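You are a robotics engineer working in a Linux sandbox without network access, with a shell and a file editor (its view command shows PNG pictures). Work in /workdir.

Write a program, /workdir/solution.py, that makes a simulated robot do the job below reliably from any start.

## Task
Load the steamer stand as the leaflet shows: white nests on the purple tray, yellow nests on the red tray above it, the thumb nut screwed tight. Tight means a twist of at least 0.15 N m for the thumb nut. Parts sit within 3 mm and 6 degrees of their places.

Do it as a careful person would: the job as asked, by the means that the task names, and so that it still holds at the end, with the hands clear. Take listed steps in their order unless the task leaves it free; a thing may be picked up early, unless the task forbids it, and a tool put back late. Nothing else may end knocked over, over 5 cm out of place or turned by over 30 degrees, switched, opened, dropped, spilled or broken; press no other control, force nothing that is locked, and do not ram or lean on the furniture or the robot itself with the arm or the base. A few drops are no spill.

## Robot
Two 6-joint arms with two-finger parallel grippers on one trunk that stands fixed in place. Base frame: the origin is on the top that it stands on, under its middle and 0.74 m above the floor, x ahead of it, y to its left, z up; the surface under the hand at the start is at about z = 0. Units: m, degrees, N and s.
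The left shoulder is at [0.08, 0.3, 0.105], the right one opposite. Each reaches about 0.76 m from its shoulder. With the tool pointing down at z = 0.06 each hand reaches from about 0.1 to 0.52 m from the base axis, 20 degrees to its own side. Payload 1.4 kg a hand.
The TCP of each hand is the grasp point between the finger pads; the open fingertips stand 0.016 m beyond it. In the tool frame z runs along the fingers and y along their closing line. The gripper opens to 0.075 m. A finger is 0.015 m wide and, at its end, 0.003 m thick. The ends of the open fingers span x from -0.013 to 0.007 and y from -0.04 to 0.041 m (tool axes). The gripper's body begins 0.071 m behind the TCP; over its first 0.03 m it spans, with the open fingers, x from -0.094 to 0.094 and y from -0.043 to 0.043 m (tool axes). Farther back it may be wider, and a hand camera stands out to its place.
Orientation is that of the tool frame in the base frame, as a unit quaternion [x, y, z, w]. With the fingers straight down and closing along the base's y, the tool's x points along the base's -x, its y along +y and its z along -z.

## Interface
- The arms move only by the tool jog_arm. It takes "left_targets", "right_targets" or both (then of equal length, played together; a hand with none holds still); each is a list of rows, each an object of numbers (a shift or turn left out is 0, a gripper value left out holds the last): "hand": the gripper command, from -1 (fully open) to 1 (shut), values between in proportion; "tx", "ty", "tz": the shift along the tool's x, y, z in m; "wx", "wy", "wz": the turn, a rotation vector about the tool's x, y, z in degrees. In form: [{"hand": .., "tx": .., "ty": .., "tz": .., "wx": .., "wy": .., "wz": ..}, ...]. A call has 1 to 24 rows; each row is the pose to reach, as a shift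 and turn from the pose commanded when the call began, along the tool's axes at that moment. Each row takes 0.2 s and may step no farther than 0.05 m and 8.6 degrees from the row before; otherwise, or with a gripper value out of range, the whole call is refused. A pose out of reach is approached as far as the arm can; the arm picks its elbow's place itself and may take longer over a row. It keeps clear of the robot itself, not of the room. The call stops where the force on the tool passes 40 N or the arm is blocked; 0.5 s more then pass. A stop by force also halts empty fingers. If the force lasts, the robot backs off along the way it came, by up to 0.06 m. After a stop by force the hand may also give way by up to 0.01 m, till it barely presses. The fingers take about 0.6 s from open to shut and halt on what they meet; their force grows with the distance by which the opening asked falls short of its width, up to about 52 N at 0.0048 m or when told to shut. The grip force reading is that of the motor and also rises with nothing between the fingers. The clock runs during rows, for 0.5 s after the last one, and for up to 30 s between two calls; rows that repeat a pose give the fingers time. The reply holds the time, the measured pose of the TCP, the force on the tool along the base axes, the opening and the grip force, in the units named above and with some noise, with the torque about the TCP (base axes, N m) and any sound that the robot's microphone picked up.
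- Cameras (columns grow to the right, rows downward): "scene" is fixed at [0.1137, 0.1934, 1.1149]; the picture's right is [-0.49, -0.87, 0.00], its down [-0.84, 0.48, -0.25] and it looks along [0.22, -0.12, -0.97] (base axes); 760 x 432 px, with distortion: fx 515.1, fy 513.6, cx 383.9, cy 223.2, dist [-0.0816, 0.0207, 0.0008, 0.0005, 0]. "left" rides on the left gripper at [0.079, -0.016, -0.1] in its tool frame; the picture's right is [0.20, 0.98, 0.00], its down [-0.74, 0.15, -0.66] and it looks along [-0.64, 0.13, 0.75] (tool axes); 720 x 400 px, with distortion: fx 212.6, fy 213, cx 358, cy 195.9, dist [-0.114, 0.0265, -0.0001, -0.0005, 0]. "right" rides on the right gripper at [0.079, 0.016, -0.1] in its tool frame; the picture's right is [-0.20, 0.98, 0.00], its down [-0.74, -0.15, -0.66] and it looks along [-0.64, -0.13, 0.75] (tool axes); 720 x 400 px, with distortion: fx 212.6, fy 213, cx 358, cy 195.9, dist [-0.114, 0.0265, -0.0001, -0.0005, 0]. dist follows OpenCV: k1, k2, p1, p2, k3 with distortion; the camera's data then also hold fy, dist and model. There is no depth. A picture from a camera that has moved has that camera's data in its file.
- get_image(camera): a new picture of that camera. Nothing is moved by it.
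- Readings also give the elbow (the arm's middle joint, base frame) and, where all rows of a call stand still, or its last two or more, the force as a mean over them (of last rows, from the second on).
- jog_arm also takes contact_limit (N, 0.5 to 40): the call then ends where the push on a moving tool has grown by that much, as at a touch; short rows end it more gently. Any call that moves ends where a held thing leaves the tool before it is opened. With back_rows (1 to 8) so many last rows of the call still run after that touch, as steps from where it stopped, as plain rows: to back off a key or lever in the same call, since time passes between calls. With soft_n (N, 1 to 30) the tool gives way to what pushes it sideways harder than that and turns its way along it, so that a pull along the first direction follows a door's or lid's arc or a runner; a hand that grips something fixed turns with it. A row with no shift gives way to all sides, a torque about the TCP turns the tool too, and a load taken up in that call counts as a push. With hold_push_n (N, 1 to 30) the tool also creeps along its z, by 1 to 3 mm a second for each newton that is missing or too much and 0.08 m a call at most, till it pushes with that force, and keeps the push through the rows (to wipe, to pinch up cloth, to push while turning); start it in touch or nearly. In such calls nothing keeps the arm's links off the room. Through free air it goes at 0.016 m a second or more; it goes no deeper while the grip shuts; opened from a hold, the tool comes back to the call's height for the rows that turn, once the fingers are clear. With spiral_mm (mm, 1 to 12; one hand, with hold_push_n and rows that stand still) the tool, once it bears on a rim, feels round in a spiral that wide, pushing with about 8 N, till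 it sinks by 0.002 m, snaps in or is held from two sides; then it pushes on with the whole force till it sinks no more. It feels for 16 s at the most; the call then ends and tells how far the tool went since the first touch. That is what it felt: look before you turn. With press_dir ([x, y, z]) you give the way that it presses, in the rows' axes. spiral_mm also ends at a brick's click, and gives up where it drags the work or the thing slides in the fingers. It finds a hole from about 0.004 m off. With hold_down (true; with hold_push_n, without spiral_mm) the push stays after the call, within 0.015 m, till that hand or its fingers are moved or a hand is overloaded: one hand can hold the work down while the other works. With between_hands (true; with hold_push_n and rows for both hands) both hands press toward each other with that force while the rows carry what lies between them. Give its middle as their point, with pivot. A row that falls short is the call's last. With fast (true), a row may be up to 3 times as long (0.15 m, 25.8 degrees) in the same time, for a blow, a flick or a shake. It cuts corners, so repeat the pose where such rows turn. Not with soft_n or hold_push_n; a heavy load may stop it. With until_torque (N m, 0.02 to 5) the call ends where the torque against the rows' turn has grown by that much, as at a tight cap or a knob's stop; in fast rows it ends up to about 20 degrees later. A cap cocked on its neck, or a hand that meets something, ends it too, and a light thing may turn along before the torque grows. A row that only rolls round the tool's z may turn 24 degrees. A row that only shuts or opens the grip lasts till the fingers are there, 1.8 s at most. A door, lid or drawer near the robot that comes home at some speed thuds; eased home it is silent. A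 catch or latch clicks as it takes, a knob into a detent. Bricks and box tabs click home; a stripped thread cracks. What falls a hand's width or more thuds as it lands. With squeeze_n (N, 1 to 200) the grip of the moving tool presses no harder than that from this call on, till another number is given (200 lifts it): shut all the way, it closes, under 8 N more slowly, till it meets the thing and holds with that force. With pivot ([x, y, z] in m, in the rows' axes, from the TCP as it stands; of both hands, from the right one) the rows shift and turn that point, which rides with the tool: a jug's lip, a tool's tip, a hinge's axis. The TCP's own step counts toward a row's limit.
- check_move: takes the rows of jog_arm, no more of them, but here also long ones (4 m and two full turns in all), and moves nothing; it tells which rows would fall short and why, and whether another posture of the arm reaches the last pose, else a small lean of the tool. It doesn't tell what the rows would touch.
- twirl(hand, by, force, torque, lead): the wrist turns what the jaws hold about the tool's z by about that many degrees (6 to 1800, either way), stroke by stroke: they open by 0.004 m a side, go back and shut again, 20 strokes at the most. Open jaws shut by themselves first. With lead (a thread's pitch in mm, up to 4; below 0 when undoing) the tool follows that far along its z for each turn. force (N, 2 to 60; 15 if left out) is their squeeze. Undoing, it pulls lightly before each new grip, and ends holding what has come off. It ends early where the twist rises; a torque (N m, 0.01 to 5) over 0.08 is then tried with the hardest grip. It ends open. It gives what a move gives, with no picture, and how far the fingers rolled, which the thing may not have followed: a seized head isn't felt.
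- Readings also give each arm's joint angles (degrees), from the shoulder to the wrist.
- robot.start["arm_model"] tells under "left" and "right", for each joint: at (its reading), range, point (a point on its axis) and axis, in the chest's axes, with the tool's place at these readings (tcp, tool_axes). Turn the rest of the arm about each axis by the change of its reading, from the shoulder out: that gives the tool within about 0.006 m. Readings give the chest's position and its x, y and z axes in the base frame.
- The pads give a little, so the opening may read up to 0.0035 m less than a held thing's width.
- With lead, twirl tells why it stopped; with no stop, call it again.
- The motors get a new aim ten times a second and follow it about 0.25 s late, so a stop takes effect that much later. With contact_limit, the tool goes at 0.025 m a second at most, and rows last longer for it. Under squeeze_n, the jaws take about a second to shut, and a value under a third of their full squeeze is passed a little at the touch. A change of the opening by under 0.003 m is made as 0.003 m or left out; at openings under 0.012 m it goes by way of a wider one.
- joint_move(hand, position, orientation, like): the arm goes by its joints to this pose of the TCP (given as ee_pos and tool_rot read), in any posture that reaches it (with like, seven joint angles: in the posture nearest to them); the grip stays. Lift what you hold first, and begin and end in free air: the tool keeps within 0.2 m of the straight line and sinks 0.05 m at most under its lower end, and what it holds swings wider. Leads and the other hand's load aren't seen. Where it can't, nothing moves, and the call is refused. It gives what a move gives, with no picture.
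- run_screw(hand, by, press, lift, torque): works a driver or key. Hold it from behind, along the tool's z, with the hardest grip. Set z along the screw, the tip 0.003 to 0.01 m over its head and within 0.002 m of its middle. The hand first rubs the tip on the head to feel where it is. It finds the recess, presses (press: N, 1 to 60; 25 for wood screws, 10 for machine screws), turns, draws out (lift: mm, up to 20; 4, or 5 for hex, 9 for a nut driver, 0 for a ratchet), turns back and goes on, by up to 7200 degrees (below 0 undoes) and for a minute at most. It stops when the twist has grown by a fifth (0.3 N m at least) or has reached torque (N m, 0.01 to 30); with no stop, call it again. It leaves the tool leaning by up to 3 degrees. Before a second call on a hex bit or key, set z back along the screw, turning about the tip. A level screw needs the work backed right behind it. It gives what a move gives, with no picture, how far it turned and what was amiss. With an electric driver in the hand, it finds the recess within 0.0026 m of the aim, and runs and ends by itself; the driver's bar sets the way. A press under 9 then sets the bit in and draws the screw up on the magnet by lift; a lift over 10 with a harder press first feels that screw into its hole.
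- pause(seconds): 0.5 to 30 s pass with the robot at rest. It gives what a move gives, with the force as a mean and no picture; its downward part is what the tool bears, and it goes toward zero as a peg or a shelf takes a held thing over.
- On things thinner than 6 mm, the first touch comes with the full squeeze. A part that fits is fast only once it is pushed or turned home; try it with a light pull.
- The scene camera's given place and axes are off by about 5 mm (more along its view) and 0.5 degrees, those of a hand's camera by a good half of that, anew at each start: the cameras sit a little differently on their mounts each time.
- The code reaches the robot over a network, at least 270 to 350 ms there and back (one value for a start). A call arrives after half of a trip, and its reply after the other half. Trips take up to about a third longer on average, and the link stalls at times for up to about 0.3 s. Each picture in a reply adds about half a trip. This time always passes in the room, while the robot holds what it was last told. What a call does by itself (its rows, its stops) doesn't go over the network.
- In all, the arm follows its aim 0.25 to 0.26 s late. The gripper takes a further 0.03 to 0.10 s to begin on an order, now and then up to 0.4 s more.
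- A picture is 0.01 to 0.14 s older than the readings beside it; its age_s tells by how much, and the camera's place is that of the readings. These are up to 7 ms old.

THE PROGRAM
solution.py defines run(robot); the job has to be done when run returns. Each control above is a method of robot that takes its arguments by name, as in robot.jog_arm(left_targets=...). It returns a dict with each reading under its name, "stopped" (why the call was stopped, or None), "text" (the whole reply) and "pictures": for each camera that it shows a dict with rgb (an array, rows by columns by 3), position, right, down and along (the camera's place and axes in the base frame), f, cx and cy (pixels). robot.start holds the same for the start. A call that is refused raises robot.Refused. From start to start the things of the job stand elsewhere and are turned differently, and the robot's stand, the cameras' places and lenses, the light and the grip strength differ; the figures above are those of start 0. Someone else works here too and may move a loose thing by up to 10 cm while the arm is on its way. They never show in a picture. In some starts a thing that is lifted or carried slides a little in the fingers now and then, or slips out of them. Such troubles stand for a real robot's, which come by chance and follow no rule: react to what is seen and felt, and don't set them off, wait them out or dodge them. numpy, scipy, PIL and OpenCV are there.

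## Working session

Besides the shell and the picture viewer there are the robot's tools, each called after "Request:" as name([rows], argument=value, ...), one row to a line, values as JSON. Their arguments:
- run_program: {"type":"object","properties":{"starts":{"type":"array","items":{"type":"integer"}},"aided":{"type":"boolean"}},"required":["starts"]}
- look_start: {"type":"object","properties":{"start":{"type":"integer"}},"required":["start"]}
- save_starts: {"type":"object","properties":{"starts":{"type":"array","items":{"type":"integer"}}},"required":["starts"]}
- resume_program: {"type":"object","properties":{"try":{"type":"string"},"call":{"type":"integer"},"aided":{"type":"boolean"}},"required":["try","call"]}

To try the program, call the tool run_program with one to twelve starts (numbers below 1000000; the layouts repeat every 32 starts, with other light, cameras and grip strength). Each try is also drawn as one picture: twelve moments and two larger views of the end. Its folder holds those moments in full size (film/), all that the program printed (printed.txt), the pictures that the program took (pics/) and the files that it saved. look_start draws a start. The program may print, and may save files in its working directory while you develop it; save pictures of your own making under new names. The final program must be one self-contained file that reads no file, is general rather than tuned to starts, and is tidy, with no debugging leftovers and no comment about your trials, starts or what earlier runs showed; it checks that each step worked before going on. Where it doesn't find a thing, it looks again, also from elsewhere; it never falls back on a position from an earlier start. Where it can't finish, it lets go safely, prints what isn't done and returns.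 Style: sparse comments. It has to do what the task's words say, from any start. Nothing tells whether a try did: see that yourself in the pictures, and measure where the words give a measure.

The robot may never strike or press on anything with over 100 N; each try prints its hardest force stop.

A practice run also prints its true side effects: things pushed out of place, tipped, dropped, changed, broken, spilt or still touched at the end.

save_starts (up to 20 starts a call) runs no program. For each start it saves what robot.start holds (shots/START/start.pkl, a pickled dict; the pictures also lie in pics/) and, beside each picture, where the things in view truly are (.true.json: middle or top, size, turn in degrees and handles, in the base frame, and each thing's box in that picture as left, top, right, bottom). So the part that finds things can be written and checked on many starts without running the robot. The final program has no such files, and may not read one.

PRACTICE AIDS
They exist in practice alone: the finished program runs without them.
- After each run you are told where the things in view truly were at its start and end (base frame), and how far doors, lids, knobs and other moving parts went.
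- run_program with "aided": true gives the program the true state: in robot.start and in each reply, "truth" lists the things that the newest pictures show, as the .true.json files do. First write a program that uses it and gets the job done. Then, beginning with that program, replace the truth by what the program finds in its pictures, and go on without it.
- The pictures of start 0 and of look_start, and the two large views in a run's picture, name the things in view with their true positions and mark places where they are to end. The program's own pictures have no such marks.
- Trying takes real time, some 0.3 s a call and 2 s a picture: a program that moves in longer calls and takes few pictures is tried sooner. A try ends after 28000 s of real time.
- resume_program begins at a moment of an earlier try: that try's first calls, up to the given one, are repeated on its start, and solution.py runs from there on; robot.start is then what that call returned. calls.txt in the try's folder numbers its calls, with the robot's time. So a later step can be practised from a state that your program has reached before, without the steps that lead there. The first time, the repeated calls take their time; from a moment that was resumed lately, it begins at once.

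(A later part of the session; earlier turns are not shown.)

```bash
cd /workdir && cat src/e_room.py; ls runs | tail -15; cat dev/score.py; cat dev/pics.py
```

```text
# ---------------------------------------------------------------- clearance and routes

RADII = {'purple': TRAY_R, 'red': TRAY_R, 'stand': DISC_R, 'white': NEST_R, 'yellow': NEST_R, 'nut': NUT_R}
SHAPES = {'stand': [(DISC_R, DISC_Z), (.0085, .128), (STUD_R, STUD_Z)], 'nut': [(NUT_R, NUT_H)],
          **dict.fromkeys(('purple', 'red'), [(TRAY_R, RIM_Z), (HUB_R, TRAY_H)]),
          **dict.fromkeys(('white', 'yellow'), [(NEST_R, NEST_H)])}
LEAFLET_HALF, LEAFLET_DEPTH = .21, .2
MAP_X, MAP_Y, MAP_STEP = np.arange(-.2, .95, .005), np.arange(-1, 1, .005), .005


class Part:
    """A thing of the job. A `stray` one may not stand flat; one that is known to have tipped over has a `lean`."""

    def __init__(self, kind, pose):
        self.kind, self.pose, self.home, self.mark = kind, pose, pose[:3, 3], None
        self.radius, self.is_tray = RADII[kind], kind in ('purple', 'red')
        self.seat, self.held, self.square, self.last_seen = None, None, 0., -np.inf
        self.stray, self.lean = False, 0

    @property
    def shape(self):
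        return (self.kind, self.lean) if self.lean else self.kind

    @property
    def place(self):
        return self.pose[:3, 3]

    def cylinders(self):
        x, y, z = self.place
        return [(x, y, radius, z, z + height) for radius, height in SHAPES[self.kind]]

    def spheres(self, held):
        """Spheres round the part when it has the pose `held` in the tool frame."""
        r = .007 if self.is_tray else .009
        count = int(self.radius * 500) + 4
        centres = (self.radius - r) * polar(np.arange(count) * 2 * np.pi / count) + r * UP
        if self.is_tray:
            centres = np.vstack([centres, centres[::3] * [.55, .55, 1]])
        return np.c_[apply(held, centres), np.full(len(centres), r)]


def signed_distance(mask):
    inside, outside = (cv2.distanceTransform(m.astype(np.uint8), cv2.DIST_L2, 3).clip(0, 200) for m in (mask, ~mask))
    return (outside - inside) * MAP_STEP


def looked_up(field, points):
    rows = np.clip((points[..., 0] - MAP_X[0]) / MAP_STEP + .5, 0, len(MAP_X) - 1).astype(int)
    columns = np.clip((points[..., 1] - MAP_Y[0]) / MAP_STEP + .5, 0, len(MAP_Y) - 1).astype(int)
    return field[rows, columns]


def leaflet_feet(paper):
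    """Poses of the middles of the long, straight edges at which table gives way to paper."""
    yaws, depths, sides = np.arange(-60, 60) * DEG, np.arange(.3, .75, MAP_STEP), np.arange(-1.25, 1.25, MAP_STEP)

    def steps(yaw):
        cells = apply(upright(np.zeros(3), yaw), vec(depths[:, None], sides, 0))
        # What runs off the map is taken to go on, at half weight.
        turned = looked_up(paper, cells) * np.where(np.abs(cells[..., 1]) > MAP_Y[-1], .5, 1)
        strips = cv2.blur(turned, (int(2 * LEAFLET_HALF / MAP_STEP), 3), borderType=cv2.BORDER_CONSTANT)
        return strips[4:] - strips[:-4]

    score, feet = np.array([steps(yaw) for yaw in yaws]), []
    while score.max() > .35:
        k, i, j = np.unravel_index(score.argmax(), score.shape)
        feet.append(upright(np.zeros(3), yaws[k]) @ motion([depths[i + 2], sides[j], 0]))
        score[..., np.abs(sides - sides[j]) < 2 * LEAFLET_HALF] = 0
        score[np.abs(yaws - yaw_of(feet[0])) > 9 * DEG] = 0
    return feet


class Room:
    """What the arms must keep clear of."""

    def __init__(self, arms):
        self.arms, self.parts = arms, []
        self.clutter, self.leaflets = np.ones((len(MAP_X), len(MAP_Y)), np.float32), []

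    def chart(self, views):
        """Note what is neither table nor part: standing leaflets, and clutter of unknown height."""
        def measure(rgb):
            red, green, blue = np.moveaxis(blur(rgb, .7) + 2, -1, 0)
            odd = np.hypot((green / red - .85) / .15, (blue / red - .63) / .18) + (red < 45)
            return odd.clip(0, 1), ((blue / red - .7) / .12).clip(0, 1) * ((blue - 70) / 50).clip(0, 1)

        covers = [(x, y, r + .02, 0, top) for part in self.parts for x, y, r, _, top in part.cylinders()]
        odd, paper, valid = fused(views, vec(MAP_X[:, None], MAP_Y, 0), measure, covers)
        odd = cv2.morphologyEx((valid & (odd > .55)).astype(np.uint8), cv2.MORPH_OPEN, np.ones((3, 3)))
        self.clutter = signed_distance(cv2.morphologyEx(odd, cv2.MORPH_CLOSE, np.ones((11, 11))) > 0)
        self.leaflets = leaflet_feet(paper * valid)

    def obstacles(self, arm, without=(), alone=False):
        """Cylinders round everything, less the flat bodies of `without`, and the other arm if `alone`."""
        other = self.arms['left' if arm.name == 'right' else 'right']
        found = [c for part in self.parts if part is not arm.load for c in part.cylinders()[part in without:]]
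        found += [(0, 0, .05, 0, 2), (*other.base[:2], .06, 0, .16)]
        if alone:
            return found
        centres, radii = other.spheres(other.q)
        big = radii > .02
        found += [(x, y, r + .015, z - r - .015, z + r + .015) for (x, y, z), r in zip(centres[big], radii[big])]
        x, y, z = other.tool()[:3, 3]
        return found + [(x, y, .07, z - .04, z + .08)]

    def leaflet_gap(self, points):
        """The gap to the leaflets, which lean back, and to the wall at their backs."""
        gap = np.ones(points.shape[:-1])
        for pose in self.leaflets:
            depth, along, height = np.moveaxis(apply(inverse(pose), points), -1, 0)
            outside = vec(.33 * height - .94 * depth, np.abs(along) - LEAFLET_HALF - .005, height - .27)
            gap = np.minimum(gap, norm(outside.clip(0)) + outside.max(-1).clip(None, 0))
            gap = np.minimum(gap, LEAFLET_DEPTH - depth + .1 * (np.abs(along) - .4).clip(0))
        return gap

    def clearance(self, arm, q, width=None, load=None, without=(), table=0., alone=False):
        """Least gap (m) at each posture; the gap to the table counts as wider by `table`."""
        centres, radii = arm.spheres(q, width, load)
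        height = centres[..., 2]
        gap = (height - radii + table).min(-1)
        low, high = centres.min(-2) - .1, centres.max(-2) + .1
        for cylinder in self.obstacles(arm, without, alone):
            x, y, radius, bottom, top = cylinder
            near = (low < [x + radius, y + radius, top]).all(-1) & (high > [x - radius, y - radius, bottom]).all(-1)
            if near.any():
                gap[near] = np.minimum(gap[near], gap_to(centres[near], radii, cylinder).min(-1))
        gap = np.minimum(gap, (self.leaflet_gap(centres) - radii).min(-1))
        clutter = np.maximum(looked_up(self.clutter, centres), height - .11) - radii
        gap = np.minimum(gap, clutter[..., :-7].min(-1).clip(.009))
        # The arm refuses to come near itself going by its readings, and must not truly touch itself either.
        near = norm(centres[..., :-15, :2] - arm.base[:2]).min(-1) < .2
        if near.any():
            read = arm.own_gap(q[near], arm.hand(width)) - .005
            true = arm.own_gap(q[near], arm.hand(width, load), arm.errors) + .005
            gap[near] = np.minimum(gap[near], np.minimum(read, true))
        return gap

    def route(self, arm, goal, width):
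        """Closely spaced joint values from the arm's posture to `goal` and the clearance along them, or None."""
        part = arm.load
        load = None if part is None else part.spheres(part.held)
        ends = np.array([arm.q, goal])
        nodes = np.vstack([ends, self.waypoints(arm, ends)])

        def judge(Q):
            gap = self.clearance(arm, Q, width, load, table=-.02 if part is None else 0)
            T = arm.tool(Q)
            strain = 1 + ((.035 - gap).clip(0) / .009) ** 2
            if part is not None:
                strain += (lean_of(T @ part.held) / (8 * DEG)) ** 2 + 8 * T[:, 2, 3]
            return gap, strain

        gaps, strains = judge(nodes)
        least = min(.006, gaps[:2].min() - .002)
        keep = (gaps > max(least, .008)) | (np.arange(len(nodes)) < 2)
        nodes, strains = nodes[keep], strains[keep]
        span = (np.abs(nodes[:, None] - nodes) * [.4, .4, .3, .25, .2, .1]).max(-1)
        costs = span * np.minimum(strains[:, None], strains) + .03
        legs = {}
        for _ in range(250):
            stops = cheapest(costs)
            fresh = [leg for leg in zip(stops, stops[1:]) if leg not in legs]
            if not fresh:
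                break
            for a, b in fresh:
                Q = np.linspace(nodes[a], nodes[b], 3 + int(span[a, b] / .006))
                gap, strain = judge(Q)
                legs[a, b], legs[b, a] = (Q, gap), (Q[::-1], gap[::-1])
                costs[a, b] = costs[b, a] = span[a, b] * strain.mean() + .03 if gap.min() > least else np.inf
        else:
            judged = [[(a, b) in legs for b in range(len(nodes))] for a in range(len(nodes))]
            stops = cheapest(np.where(judged, costs, np.inf))
        if not stops:
            return None
        path, gap = (np.concatenate([legs[leg][i][:-1] for leg in zip(stops, stops[1:])]) for i in (0, 1))
        gap[np.cumsum([0] + [len(legs[leg][1]) - 1 for leg in zip(stops, stops[1:-1])])] *= .4
        return np.vstack([path, goal]), np.r_[gap, 0]

    def waypoints(self, arm, ends):
        """Postures above, behind and between the two ends of a route."""
        T = arm.tool(ends)
        headings = heading_of(T)
        tilts = np.arctan2((T[:, :3, 2] * polar(headings)).sum(1), -T[:, 2, 2])
        out = T[:, :3, 3] * [1, 1, 0] - arm.base
        bearings = bearing_of(out)
        rolls = wrap(headings - bearings)
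        end, lift, back, more = grid([0, 1], [.03, .07, .13], [0, .07], [0, 15 * DEG])
        above = tool_pose(T[end, :3, 3] + lift[:, None] * UP - back[:, None] * unit(out[end]),
                          headings[end], tilts[end] + more)
        share, reach, height, aside = np.random.default_rng(0).uniform(
            [-.2, .16, .07, -.25], [1.2, .5, .27, .25], (150, 4)).T
        bearing, part = np.interp(share, [0, 1], bearings) + aside, share.clip(0, 1)
        tilt = np.interp(part, [0, 1], tilts)
        if arm.load is None or not arm.load.is_tray:
            tilt = np.maximum(tilt, (height - .15) * 3 + (reach - .3).clip(0) * 1.8)
        between = tool_pose(arm.base + reach[:, None] * polar(bearing) + height[:, None] * UP,
                            bearing + np.interp(part, [0, 1], rolls) * (np.arange(150) % 3 > 0), tilt)
        q, reached = arm.solve(np.vstack([above, between]))
        return q[reached][:90]


def cheapest(costs):
    """The cheapest chain of nodes from the first to the second, or an empty list."""
    total, before = costs[0].copy(), np.zeros(len(costs), int)
    total[0] = 0
    for _ in range(5):
        through = total[:, None] + costs
        better = through.min(0) < total
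        before, total = np.where(better, through.argmin(0), before), np.minimum(through.min(0), total)
    stops = [1] if np.isfinite(total[1]) else []
    while stops and stops[0] != 0:
        stops.insert(0, int(before[stops[0]]))
    return stops
033_start315
034_start315
035_start315
036_start417
036_start422
036_start424
036_start425
036_start428
036_start431
036_start433
036_start434
036_start436
036_start439
036_start444
036_start446
import pickle,glob,sys,numpy as np,re
# true end state from the logged truth (aided runs): each pocket's last seen nest
for d in sorted(glob.glob('/workdir/runs/%s_*'%sys.argv[1])):
    st,L=pickle.load(open(d+'/log.pkl','rb'))
    last={}
    for i,(n,k,r) in enumerate(L):
        T=r.get('truth') or []
        for tray,nest,z in (('purple l','white n',.047),('red l','yellow n',.097)):
            t=[x for x in T if x['name'].startswith(tray) and x['centre'][2]>.05 and x['centre'][2]<z+.012]
            if not t: continue
            t=t[0]; last[tray]=t
            for x in T:
                if x['name'].startswith(nest) and abs(x['centre'][2]-z)<.008 and np.hypot(*np.subtract(x['centre'],t['centre'])[:2])<.1:
                    a=np.radians(t['yaw']+np.arange(4)*90); P=np.array(t['centre'][:2])+.058*np.c_[np.cos(a),np.sin(a)]
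                    dd=np.linalg.norm(P-x['centre'][:2],axis=1); last[nest,int(dd.argmin())]=(dd.min()*1000,(x['centre'][2]-z)*1000,x['tilt'],i+1)
        for x in T:
            if x['name'].startswith('thumb'): last['nut']=x
    out=[]
    for nest in('white n','yellow n'):
        for j in range(4):
            v=last.get((nest,j)); out.append('MISSING' if v is None else ('%.0f'%v[0] if v[0]<2.6 and abs(v[1])<1.5 and v[2]<3 else 'BAD(%.1f z%.0f t%d #%d)'%v))
        out.append('|')
    N=open(d+'/notes.txt').read()
    print(d.split('/')[-1],' '.join(out),'tray tilts',[last.get(k,{}).get('tilt') for k in('purple l','red l')],'nut z',last['nut']['centre'][2],'stud tries',N.count('on stud'),'lowered',N.count('lowered'),'troubles',re.findall(r'(#\d+) TROUBLE',N))
import pickle,sys,cv2,numpy as np
# usage: pics.py run:call run:call ...   (call = #n of notes)
ims=[];L={}
for a in sys.argv[1:]:
    r,n=a.split(':')
    if r not in L: L[r]=pickle.load(open(f'/workdir/runs/{r}/log.pkl','rb'))[1]
    for n in n.split(','):
        name,k,rep=L[r][int(n)-1]
        cam=k['camera']; im=cv2.imdecode(rep['pictures'][cam]['rgb'],1)[...,::-1]
        if cam!='scene': im=cv2.rotate(im,cv2.ROTATE_180)[:,110:610]
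        im=cv2.resize(im,(500,400)) if cam!='scene' else cv2.copyMakeBorder(cv2.resize(im,(500,284),interpolation=cv2.INTER_AREA),0,116,0,0,0)
        im=im.copy(); cv2.putText(im,f'{r} #{n}',(5,20),0,.6,(0,255,0),2); ims.append(im)
while len(ims)%3: ims.append(0*ims[0])
cv2.imwrite('/workdir/dev/m1.png',np.vstack([np.hstack(ims[i:i+3]) for i in range(0,len(ims),3)]))
```

```bash
cd /workdir && grep -n "#38[0-9]\|#37[5-9]" runs/036_start436/notes.txt | cut -c1-260; python dev/pics.py 036_start436:379,381,383 2>&1 | tail -3
```

```text
484: 823.0 #375 hold purple [163] 222 [-0.02 -0.    0.01] [-0.03 -0.05 -0.07]
485: 823.0 #375    held TRUE [0.328, 0.058, 0.162] err [-2.94 -6.03  0.78] yaw 10/-81 tilt 2 lean 1.5 pad [-0.59  0.41 41.31]
486: 823.0 #375 on stud [ 1.89 -0.71 -8.76] [-1.0, 0.4, -1.9]
487: 826.2 #377 hold purple [162] 219 [-1.15 -0.82  0.12] [-0.88  1.33 -0.16]
488: 826.2 #377    held TRUE [0.329, 0.057, 0.153] err [-3.96 -5.55 -0.13] yaw 11/-80 tilt 1 lean 1.1 pad [-0.4   0.59 41.2 ]
489: 826.2 #377 down 0.113 0 [ 2.4   2.24 15.84  0.85 -0.72 -0.15] [-2.1, 2.1, 3.3] TRUE [0.326, 0.059, 0.074] err [-3.16 -5.81 -0.46] yaw -85/-0 tilt 0
490: 829.0 #379 hold purple [150] 214 [-3.53 -2.09  0.3 ] [-2.61  4.36 -0.22]
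491: 829.0 #379    held TRUE [0.329, 0.057, 0.152] err [-3.62 -6.3  -0.09] yaw 15/-77 tilt 2 lean 2.2 pad [ 0.01  0.81 41.1 ]
492: 829.0 #379 down 0.113 4 [ 2.07  1.58 14.89 -1.07  1.92  3.59] [-1.2, 0.9, 3.1] TRUE [0.326, 0.059, 0.074] err [-3.16 -5.81 -0.46] yaw -85/-0 tilt 0
493: 832.7 #381 hold purple [142] 215 [-2.94 -1.6   0.27] [-1.75  3.19 -0.06]
494: 832.7 #381    held TRUE [0.328, 0.057, 0.15] err [-3.64 -5.74  0.75] yaw 7/-84 tilt 1 lean 1.4 pad [ 0.66  1.16 40.99]
495: 832.7 #381 down 0.113 -4 [ 1.61  1.1  13.71 -0.19  1.27 -4.19] [-0.6, 1.5, 2.4] TRUE [0.326, 0.059, 0.074] err [-3.16 -5.81 -0.46] yaw -85/-0 tilt 0
496: 837.5 #383 hold purple [65] 192 [-1.14 -1.47 -0.46] [-2.17  3.55  0.89]
497: 837.5 #383 TROUBLE the purple tray is not seen in the hand ['               ~~~~~~~~^^^^^^^^^^^^^^^^^^^^^^^^^^', '    self.check_hold(arm, self.look(arm))', '  File "solution.py", line 1729, in check_hold']
498: 843.0 #386 hold purple [80] 196 [-1.09 -1.32 -0.51] [-2.22  3.39  0.81]
499: 843.0 #386 travel right 135 gap 28.1
500: 853.3 #388 travel left 61 gap 18.2
```

```bash
cd /workdir && sed -n 465,560p runs/036_start436/notes.txt | cut -c1-230; cat runs/036_start436/printed.txt | tail -20
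```

```text
 785.2 #356 measured left purple off 0.7 from 0.17 mark 1 TRUE [0.287, 0.317, 0.025] err [ 2.7  -5.39  0.23] yaw 90/-1 tilt 0
 787.6 #358 match left purple 178 258 [-0.58 -0.7   0.11] [ 0.12 -0.03  0.07] True
 787.6 #358 measured left purple off 0.9 from 0.16 mark 1 TRUE [0.287, 0.317, 0.025] err [ 2.7  -5.38  0.23] yaw 90/-1 tilt 0
 790.1 #360 match left purple 200 273 [-0.16  0.45  0.12] [ 0.01 -0.01  0.06] True
 790.1 #360 measured left purple off 0.5 from 0.15 mark 1 TRUE [0.287, 0.317, 0.025] err [ 2.65 -5.37  0.23] yaw 90/-1 tilt 0
 790.1 #360    settle [ 0.04  0.61  0.45  0.14  0.11 -0.08]
 793.7 #361 gripped purple width 25.9 26.1
 796.0 #363 hold purple [200] 272 [ 0.25 -0.69  0.49] [-0.07 -0.1  -0.05]
 796.0 #363    held TRUE [0.287, 0.316, 0.06] err [ 2.51 -6.05  0.16] yaw 90/-2 tilt 0 lean 0.4 pad [-0.73  0.32 41.31]
 796.0 #363 travel left 61 gap 17.8
 801.7 #364 travel right 137 gap 16.9
 812.8 #368 match right stand 74 85 [ 1.55 -0.76 -0.04] [-0.27 -0.48  0.  ] True
 812.8 #368 measured right stand off 1.7 from 0.29 mark 5 TRUE [0.326, 0.059, 0.074] err [-3.16 -5.81 -0.46] yaw -85/-0 tilt 0
 812.8 #369 hold purple [155] 211 [-0.07 -0.24 -0.04] [-0.09  0.07  0.04]
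 812.8 #369    held TRUE [0.326, 0.06, 0.182] err [-3.65 -5.32  0.35] yaw 11/-80 tilt 1 lean 0.5 pad [-0.64  0.43 41.31]
 815.6 #370    settle [ 1.08 -2.15  0.   -0.14 -0.07  0.03]
 817.3 #371    settle [ 2.18 -0.94  0.   -0.   -0.18 -0.13]
 818.9 #372    settle [ 2.26 -0.21  0.   -0.09 -0.11  0.02]
 820.5 #373    settle [-0.25  0.28  0.   -0.16  0.12  0.31]
 823.0 #375 hold purple [163] 222 [-0.02 -0.    0.01] [-0.03 -0.05 -0.07]
 823.0 #375    held TRUE [0.328, 0.058, 0.162] err [-2.94 -6.03  0.78] yaw 10/-81 tilt 2 lean 1.5 pad [-0.59  0.41 41.31]
 823.0 #375 on stud [ 1.89 -0.71 -8.76] [-1.0, 0.4, -1.9]
 826.2 #377 hold purple [162] 219 [-1.15 -0.82  0.12] [-0.88  1.33 -0.16]
 826.2 #377    held TRUE [0.329, 0.057, 0.153] err [-3.96 -5.55 -0.13] yaw 11/-80 tilt 1 lean 1.1 pad [-0.4   0.59 41.2 ]
 826.2 #377 down 0.113 0 [ 2.4   2.24 15.84  0.85 -0.72 -0.15] [-2.1, 2.1, 3.3] TRUE [0.326, 0.059, 0.074] err [-3.16 -5.81 -0.46] yaw -85/-0 tilt 0
 829.0 #379 hold purple [150] 214 [-3.53 -2.09  0.3 ] [-2.61  4.36 -0.22]
 829.0 #379    held TRUE [0.329, 0.057, 0.152] err [-3.62 -6.3  -0.09] yaw 15/-77 tilt 2 lean 2.2 pad [ 0.01  0.81 41.1 ]
 829.0 #379 down 0.113 4 [ 2.07  1.58 14.89 -1.07  1.92  3.59] [-1.2, 0.9, 3.1] TRUE [0.326, 0.059, 0.074] err [-3.16 -5.81 -0.46] yaw -85/-0 tilt 0
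 832.7 #381 hold purple [142] 215 [-2.94 -1.6   0.27] [-1.75  3.19 -0.06]
 832.7 #381    held TRUE [0.328, 0.057, 0.15] err [-3.64 -5.74  0.75] yaw 7/-84 tilt 1 lean 1.4 pad [ 0.66  1.16 40.99]
 832.7 #381 down 0.113 -4 [ 1.61  1.1  13.71 -0.19  1.27 -4.19] [-0.6, 1.5, 2.4] TRUE [0.326, 0.059, 0.074] err [-3.16 -5.81 -0.46] yaw -85/-0 tilt 0
 837.5 #383 hold purple [65] 192 [-1.14 -1.47 -0.46] [-2.17  3.55  0.89]
 837.5 #383 TROUBLE the purple tray is not seen in the hand ['               ~~~~~~~~^^^^^^^^^^^^^^^^^^^^^^^^^^', '    self.check_hold(arm, self.look(arm))', '  File "solution.py", line 1729, in check_hold']
 843.0 #386 hold purple [80] 196 [-1.09 -1.32 -0.51] [-2.22  3.39  0.81]
 843.0 #386 travel right 135 gap 28.1
 853.3 #388 travel left 61 gap 18.2
 858.6 #390 hold purple [124] 271 [-1.66 -1.24 -3.96] [-2.08  3.63 -0.15]
 868.8 #394 lowered [ 7.13 -1.78  3.33] [-3.3, 1.3, 2.8]
 872.2 #397 match left purple 162 206 [-0.5  -2.2   0.33] [ 0.04  0.04 -0.39] True
 872.2 #397 measured left purple off 1.3 from 0.16 mark 6 TRUE [0.286, 0.308, 0.025] err [ 2.42 -5.    0.12] yaw 85/-6 tilt 0
 872.2 #397 travel left 91 gap 17.1
 879.5 #400 travel left 54 gap 42.7
 884.6 #403 travel left 63 gap 42.9
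 889.8 #406 travel left 48 gap 42.9
 900.3 #410 travel left 53 gap 42.9
 905.5 #413 travel left 53 gap 42.8
 910.4 #416 travel left 56 gap 42.5
 914.4 #417 travel right 41 gap 42.3
 922.9 #421 travel right 54 gap 42.4
 927.8 #424 travel right 66 gap 42.4
 933.0 #427 travel right 48 gap 42.4
 943.6 #431 travel right 54 gap 42.4
 948.7 #434 travel right 54 gap 42.5
 953.5 #437 match right red 286 304 [ 0.09 -0.19 -1.57] [0.4  0.16 0.01] True
 953.5 #437 measured right red off 0.2 from 0.36 mark 0 TRUE [0.267, -0.23, 0.025] err [-8.7  -3.72  0.53] yaw 159/68 tilt 0
 953.5 #437 match right red 266 298 [-0.58 -0.32  0.17] [-0.25  0.    0.09] True
 953.5 #437 measured right red off 0.7 from 0.36 mark 0 TRUE [0.267, -0.23, 0.025] err [-8.63 -3.77  0.53] yaw 159/68 tilt 0
 953.5 #437 match left purple 275 310 [ 0.92 -0.04 -0.08] [ 0.33  0.07 -0.09] True
 953.5 #437 measured left purple off 0.9 from 0.38 mark 6 TRUE [0.286, 0.308, 0.025] err [ 2.64 -4.98  0.09] yaw 85/-6 tilt 0
 953.5 #437 match left purple 225 262 [ 0.16 -0.19 -1.15] [-0.31 -0.15 -0.03] True
 953.5 #437 measured left purple off 0.2 from 0.40 mark 6 TRUE [0.286, 0.308, 0.025] err [ 2.64 -4.93  0.06] yaw 85/-6 tilt 0
 953.5 #437 match right red 275 304 [-0.44 -0.88 -1.91] [-0.04  0.02 -0.15] True
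 953.5 #437 measured right red off 1.0 from 0.41 mark 0 TRUE [0.267, -0.23, 0.025] err [-8.6  -3.72  0.53] yaw 159/68 tilt 0
 953.5 #437 match right red 190 225 [-0.58 -0.    1.5 ] [-0.38 -0.07  0.16] True
 953.5 #437 measured right red off 0.6 from 0.43 mark 0 TRUE [0.267, -0.23, 0.025] err [-8.59 -3.73  0.53] yaw 159/68 tilt 0
 953.5 #437 match left purple 255 279 [-0.61  0.92  0.92] [ 0.25 -0.06  0.16] True
 953.5 #437 measured left purple off 1.1 from 0.45 mark 6 TRUE [0.286, 0.308, 0.025] err [ 2.68 -4.83  0.08] yaw 85/-6 tilt 0
 953.5 #437 match left purple 172 216 [ 1.12 -0.17 -1.89] [ 0.11 -0.22 -0.01] True
 953.5 #437 measured left purple off 1.1 from 0.49 mark 6 TRUE [0.286, 0.308, 0.025] err [ 2.72 -4.8   0.06] yaw 85/-6 tilt 0
 953.5 #437 match right red 253 292 [-0.15  0.23  0.  ] [-0.24  0.12  0.19] True
 953.5 #437 measured right red off 0.3 from 0.51 mark 0 TRUE [0.267, -0.23, 0.025] err [-8.55 -3.76  0.54] yaw 159/68 tilt 0
 953.5 #437 match left stand 69 85 [0.47 0.15 0.23] [-0.06 -0.14  0.  ] True
 953.5 #437 measured left stand off 0.5 from 0.41 mark 5 TRUE [0.326, 0.059, 0.074] err [-3.04 -5.71 -0.45] yaw -85/-0 tilt 0
 953.5 #437 match left stand 52 76 [-1.05  1.16 -0.57] [ 0.02 -0.23 -0.  ] True
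 953.5 #437 measured left stand off 1.6 from 0.42 mark 5 TRUE [0.326, 0.059, 0.074] err [-3.08 -5.64 -0.45] yaw -85/-0 tilt 0
 953.5 #437 match right stand 81 85 [-0.21 -0.53  0.19] [0.04 0.33 0.  ] True
 953.5 #437 measured right stand off 0.6 from 0.43 mark 5 TRUE [0.326, 0.059, 0.074] err [-3.03 -5.68 -0.46] yaw -85/-0 tilt 0
 953.5 #437 match right stand 85 85 [ 0.52 -0.48  0.63] [ 0.26 -0.18  0.  ] True
 953.5 #437 measured right stand off 0.7 from 0.49 mark 5 TRUE [0.326, 0.059, 0.074] err [-3.03 -5.73 -0.46] yaw -85/-0 tilt 0
 953.5 #437 find white 0.99 True TRUE [0.481, 0.323, 0.009] err [ 5. -8.  0.] yaw 142/0 tilt 0
 953.5 #437 find white 0.98 True TRUE [0.51, 0.111, 0.009] err [-3. -9.  0.] yaw -146/0 tilt 0
 953.5 #437 find white 0.93 True TRUE [0.409, 0.218, 0.009] err [-1. -8.  0.] yaw 8/0 tilt 0
 953.5 #437 find white 0.89 True TRUE [0.636, 0.414, 0.009] err [  3. -12.   0.] yaw 84/0 tilt 0
 953.5 #437 find white 0.65 False TRUE [0.51, 0.111, 0.009] err [  69. -213.    0.] yaw -146/0 tilt 0
 953.5 #437 find white 0.63 False TRUE [0.481, 0.323, 0.009] err [116. -53.   0.] yaw 142/0 tilt 0
 953.5 #437 find white 0.54 False TRUE [0.51, 0.111, 0.009] err [ 75. -63.   0.] yaw -146/0 tilt 0
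 953.5 #437 find white 0.52 False TRUE [0.51, 0.111, 0.009] err [81. 96.  0.] yaw -146/0 tilt 0
 953.5 #437 find white 0.51 False TRUE [0.481, 0.323, 0.009] err [ 2. -8.  0.] yaw 142/0 tilt 0
 953.5 #437 find white 0.51 False TRUE [0.51, 0.111, 0.009] err [-6. -6.  0.] yaw -146/0 tilt 0
 953.5 #437 find white 0.51 False TRUE [0.409, 0.218, 0.009] err [-1. -8.  0.] yaw 8/0 tilt 0
 953.5 #437 find white 0.51 False TRUE [0.636, 0.414, 0.009] err [  0. -12.   0.] yaw 84/0 tilt 0
 953.5 #437 find white 0.50 False TRUE [0.51, 0.111, 0.009] err [  72. -135.    0.] yaw -146/0 tilt 0
 953.5 #437 find white 0.34 False TRUE [0.636, 0.414, 0.009] err [-42. 216.   0.] yaw 84/0 tilt 0
 953.5 #437 find yellow 1.00 True TRUE [0.412, 0.422, 0.009] err [ 5. -8.  0.] yaw 117/0 tilt 0
 953.5 #437 find yellow 0.99 True TRUE [0.467, -0.217, 0.009] err [-8. -8.  0.] yaw 151/0 tilt 0
 953.5 #437 find yellow 0.98 True TRUE [0.51, -0.063, 0.009] err [-9. -9.  0.] yaw 127/0 tilt 0
something has moved while the arms were calibrated
the purple tray is not seen in the hand
The stand is loaded and the thumb nut is tight.
```

View /workdir/dev/m1.png

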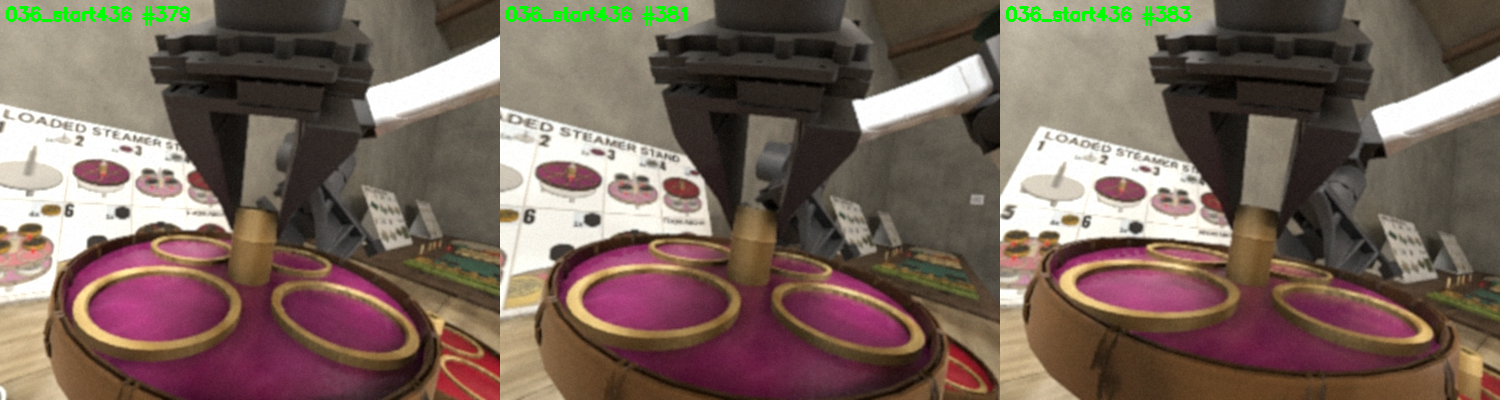

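```bash
cd /workdir && grep -h "down 0.113" runs/03[016]_*/notes.txt | awk '{print $5}' | sort | uniq -c; grep "down 0.113" runs/03[016]_*/notes.txt | grep -B1 "0.113 [^0]" | cut -c1-200; cat src/a_geo.py | sed -n 1,60p
```

```text
      6 -4
     72 0
     11 4
      2 9
runs/030_start269/notes.txt: 422.7 #194 down 0.113 0 [ 0.35  0.88 11.23 -0.   -1.14 -0.  ] [-2.7, -0.3, 2.2] TRUE [0.352, -0.217, 0.074] err [-11.66  -4.08  -0.43] yaw -91/-0 tilt 0
runs/030_start269/notes.txt: 425.5 #196 down 0.113 4 [-0.23 -0.03  3.12 -0.48  0.87  3.38] [0.0, 0.7, -1.6] TRUE [0.352, -0.217, 0.074] err [-11.66  -4.08  -0.43] yaw -91/-0 tilt 0
--
runs/030_start272/notes.txt: 396.5 #176 down 0.113 0 [ 1.72  0.4  13.68  1.24 -2.12 -0.19] [-3.8, -3.4, 4.3] TRUE [0.322, -0.115, 0.074] err [-2.73 -3.74  0.28] yaw -81/-0 tilt 0
runs/030_start272/notes.txt: 399.4 #178 down 0.113 4 [ 0.2  -0.76 10.61  0.63 -1.52  3.94] [-2.7, -2.4, 2.4] TRUE [0.322, -0.115, 0.074] err [-2.73 -3.74  0.28] yaw -81/-0 tilt 0
runs/030_start272/notes.txt: 403.0 #180 down 0.113 -4 [-0.7  -1.01  4.04  0.01 -0.77 -3.07] [-0.1, -1.7, -1.2] TRUE [0.322, -0.115, 0.074] err [-2.73 -3.74  0.28] yaw -81/-0 tilt 0
--
runs/030_start275/notes.txt: 410.3 #182 down 0.113 0 [ 1.7  -0.75 12.49 -1.01 -1.62  0.05] [-2.8, 2.1, 1.3] TRUE [0.325, 0.059, 0.074] err [-0.51 -0.33 -0.45] yaw -88/0 tilt 0
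runs/030_start275/notes.txt: 413.1 #184 down 0.113 4 [-0.28  0.04  1.14 -0.08 -0.2   4.  ] [-0.4, -0.2, -1.2] TRUE [0.325, 0.059, 0.074] err [-0.51 -0.33 -0.45] yaw -88/0 tilt 0
--
runs/031_start288/notes.txt: 383.9 #173 down 0.113 0 [ 1.07  0.72 12.97  1.21 -1.04  0.09] [-3.0, 1.5, 5.0] TRUE [0.321, 0.129, 0.074] err [-9.09 -1.   -0.19] yaw -85/0 tilt 0
runs/031_start288/notes.txt: 386.7 #175 down 0.113 4 [ 0.56 -0.05 10.88 -1.44  1.23  2.89] [-1.8, 0.7, 5.1] TRUE [0.321, 0.129, 0.074] err [-9.09 -1.   -0.19] yaw -85/0 tilt 0
runs/031_start288/notes.txt: 390.4 #177 down 0.113 -4 [-0.41 -0.46 11.01  0.58 -0.97 -2.75] [-2.7, 0.5, 3.5] TRUE [0.321, 0.129, 0.074] err [-9.09 -1.   -0.19] yaw -85/0 tilt 0
runs/031_start288/notes.txt: 394.8 #179 down 0.113 9 [ 0.53 -0.59  1.39  0.3  -0.2   8.73] [-1.0, 1.6, -0.9] TRUE [0.321, 0.129, 0.074] err [-9.09 -1.   -0.19] yaw -85/0 tilt 0
--
runs/031_start299/notes.txt: 399.9 #178 down 0.113 0 [ 0.09  0.31 10.77 -0.39 -0.34  0.07] [-1.0, 0.5, 3.3] TRUE [0.303, 0.063, 0.074] err [-7.58  6.57 -0.27] yaw -2/-0 tilt 0
runs/031_start299/notes.txt: 402.8 #180 down 0.113 4 [-0.05  0.45  0.04 -0.07  0.03  3.86] [0.2, 0.0, -0.1] TRUE [0.303, 0.063, 0.074] err [-7.58  6.57 -0.27] yaw -2/-0 tilt 0
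--
runs/031_start307/notes.txt: 394.9 #177 down 0.113 0 [ 1.54 -1.35 14.13 -1.4  -1.57 -0.04] [-1.6, 2.4, 3.6] TRUE [0.325, 0.059, 0.074] err [ 0.66  1.29 -0.5 ] yaw -88/0 tilt 0
runs/031_start307/notes.txt: 397.6 #179 down 0.113 4 [ 1.66 -0.42 12.98 -0.98 -1.16  3.77] [-2.8, 2.4, 2.2] TRUE [0.325, 0.059, 0.074] err [ 0.66  1.29 -0.5 ] yaw -88/0 tilt 0
runs/031_start307/notes.txt: 401.2 #181 down 0.113 -4 [-0.17 -0.2  12.13 -0.71 -0.68 -4.01] [-2.1, 2.1, 3.8] TRUE [0.325, 0.059, 0.074] err [ 0.66  1.29 -0.5 ] yaw -88/0 tilt 0
runs/031_start307/notes.txt: 405.7 #183 down 0.113 9 [ 0.22  0.69  3.05 -0.09 -0.5   7.75] [-1.0, 1.4, -2.1] TRUE [0.325, 0.059, 0.074] err [ 0.66  1.29 -0.5 ] yaw -88/0 tilt 0
--
runs/031_start309/notes.txt: 385.8 #170 down 0.113 0 [ 0.37  0.25  8.27 -0.55  0.85  0.22] [-0.8, -1.2, 0.5] TRUE [0.21, -0.198, 0.074] err [6.54 8.98 0.28] yaw 84/3 tilt 0
runs/031_start309/notes.txt: 388.8 #172 down 0.113 4 [0.36 0.81 0.02 0.22 0.3  3.94] [-0.1, 0.0, -0.9] TRUE [0.21, -0.198, 0.074] err [6.54 8.98 0.28] yaw 84/3 tilt 0
--
runs/031_start313/notes.txt: 373.8 #172 down 0.113 0 [ 0.45 -0.42 11.09 -0.67 -1.08  0.14] [-2.7, 0.8, 2.6] TRUE [0.342, 0.169, 0.074] err [-6.32  4.08 -0.37] yaw -87/-0 tilt 0
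runs/031_start313/notes.txt: 376.6 #174 down 0.113 4 [-0.27 -0.81  3.52 -0.21 -0.12  3.56] [1.3, 0.1, 2.1] TRUE [0.342, 0.169, 0.074] err [-6.32  4.08 -0.37] yaw -87/-0 tilt 0
--
runs/036_start424/notes.txt: 411.6 #181 down 0.113 0 [ 0.83 -1.21 13.25 -1.1  -0.93 -0.07] [-0.7, 1.4, 3.5] TRUE [0.319, -0.144, 0.074] err [-10.41  -5.36  -0.17] yaw -89/-0 tilt 0
runs/036_start424/notes.txt: 414.4 #183 down 0.113 4 [ 0.7  -0.45 12.99 -0.72 -0.56  3.75] [-1.6, 2.3, 0.7] TRUE [0.319, -0.144, 0.074] err [-10.41  -5.36  -0.17] yaw -89/-0 tilt 0
runs/036_start424/notes.txt: 418.0 #185 down 0.113 -4 [ 1.14  0.43 -0.11  0.13 -0.23 -4.11] [-2.0, 2.9, -3.2] TRUE [0.319, -0.144, 0.074] err [-10.41  -5.36  -0.17] yaw -89/-0 tilt 0
--
runs/036_start428/notes.txt: 450.6 #210 down 0.113 0 [ 0.35 -1.38 13.06 -0.72 -1.45 -0.17] [-3.3, 1.4, 4.4] TRUE [0.327, 0.16, 0.074] err [ 2.41  1.31 -0.68] yaw -93/0 tilt 0
runs/036_start428/notes.txt: 453.6 #212 down 0.113 4 [-0.58 -0.91 12.29  0.48  1.03  3.65] [-2.8, 2.5, 4.3] TRUE [0.327, 0.16, 0.074] err [ 2.41  1.31 -0.68] yaw -93/0 tilt 0
runs/036_start428/notes.txt: 457.2 #214 down 0.113 -4 [-0.33 -0.29  1.81 -0.13 -0.17 -4.03] [-0.7, -0.3, -0.9] TRUE [0.327, 0.16, 0.074] err [ 2.41  1.31 -0.68] yaw -93/0 tilt 0
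--
runs/036_start436/notes.txt: 826.2 #377 down 0.113 0 [ 2.4   2.24 15.84  0.85 -0.72 -0.15] [-2.1, 2.1, 3.3] TRUE [0.326, 0.059, 0.074] err [-3.16 -5.81 -0.46] yaw -85/-0 tilt 0
runs/036_start436/notes.txt: 829.0 #379 down 0.113 4 [ 2.07  1.58 14.89 -1.07  1.92  3.59] [-1.2, 0.9, 3.1] TRUE [0.326, 0.059, 0.074] err [-3.16 -5.81 -0.46] yaw -85/-0 tilt 0
runs/036_start436/notes.txt: 832.7 #381 down 0.113 -4 [ 1.61  1.1  13.71 -0.19  1.27 -4.19] [-0.6, 1.5, 2.4] TRUE [0.326, 0.059, 0.074] err [-3.16 -5.81 -0.46] yaw -85/-0 tilt 0
"""Load the steamer stand: purple tray, white nests, red tray, yellow nests, thumb nut.

The arms' readings are only roughly true, so the program keeps a model of their errors and
fits it, together with the places of the parts, to everything that the cameras measure.
"""
import itertools

import cv2
import numpy as np
from scipy.optimize import linear_sum_assignment
from scipy.spatial.transform import Rotation

DEG = np.pi / 180
UP = np.array([0., 0., 1.])

# Sizes of the parts, in m. Each part's frame lies in the middle of its underside.
TRAY_R, TRAY_H, RIM_Z, FLOOR_R, FLOOR_Z, HUB_R = .098, .05, .0135, .094, .005, .0135
POCKET_AT, RING_IN, RING_OUT, RING_Z = .058, .029, .0338, .0088
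DISC_R, DISC_Z, POST_HALF, POST_Z, STUD_R, STUD_Z = .08, .032, .006, .1245, .004, .148
NEST_R, NEST_H = .028, .018
NUT_R, NUT_H, THREAD_Z = .017, .024, .139
STEM_R, STEM_H = .009, .007
WIDE_OPEN = .075
NAMES = {'stand': 'stand', 'purple': 'purple tray', 'white': 'white nest', 'red': 'red tray',
         'yellow': 'yellow nest', 'nut': 'thumb nut'}
# The rims (radius, height) of the small parts, and the leans in degrees at which these may come to rest after a fall.
RIMS = {'nut': [(STEM_R, 0), (NUT_R, STEM_H), (NUT_R, NUT_H)],
        **dict.fromkeys(('white', 'yellow'), [(NEST_R, 0), (NEST_R, NEST_H)])}
RESTS = {'nut': (47, 84, 180), 'white': (90, 180), 'yellow': (90, 180)}


class Trouble(Exception):
    """A step did not work; it may be tried again."""


class OutOfReach(Trouble):
    """An arm cannot get to a pose."""


class Resisted(Trouble):
    """A turn has met the torque at which it was to end."""


class Moved(Trouble):
    """A part is not where it was."""


class Unseen(Trouble):
    """A part does not show where it should."""


# A computation that runs out of data counts as a failed step, too.
FAULTS = (Trouble, ValueError, IndexError)


# ---------------------------------------------------------------- geometry

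def norm(v):
    return np.linalg.norm(v, axis=-1)
```

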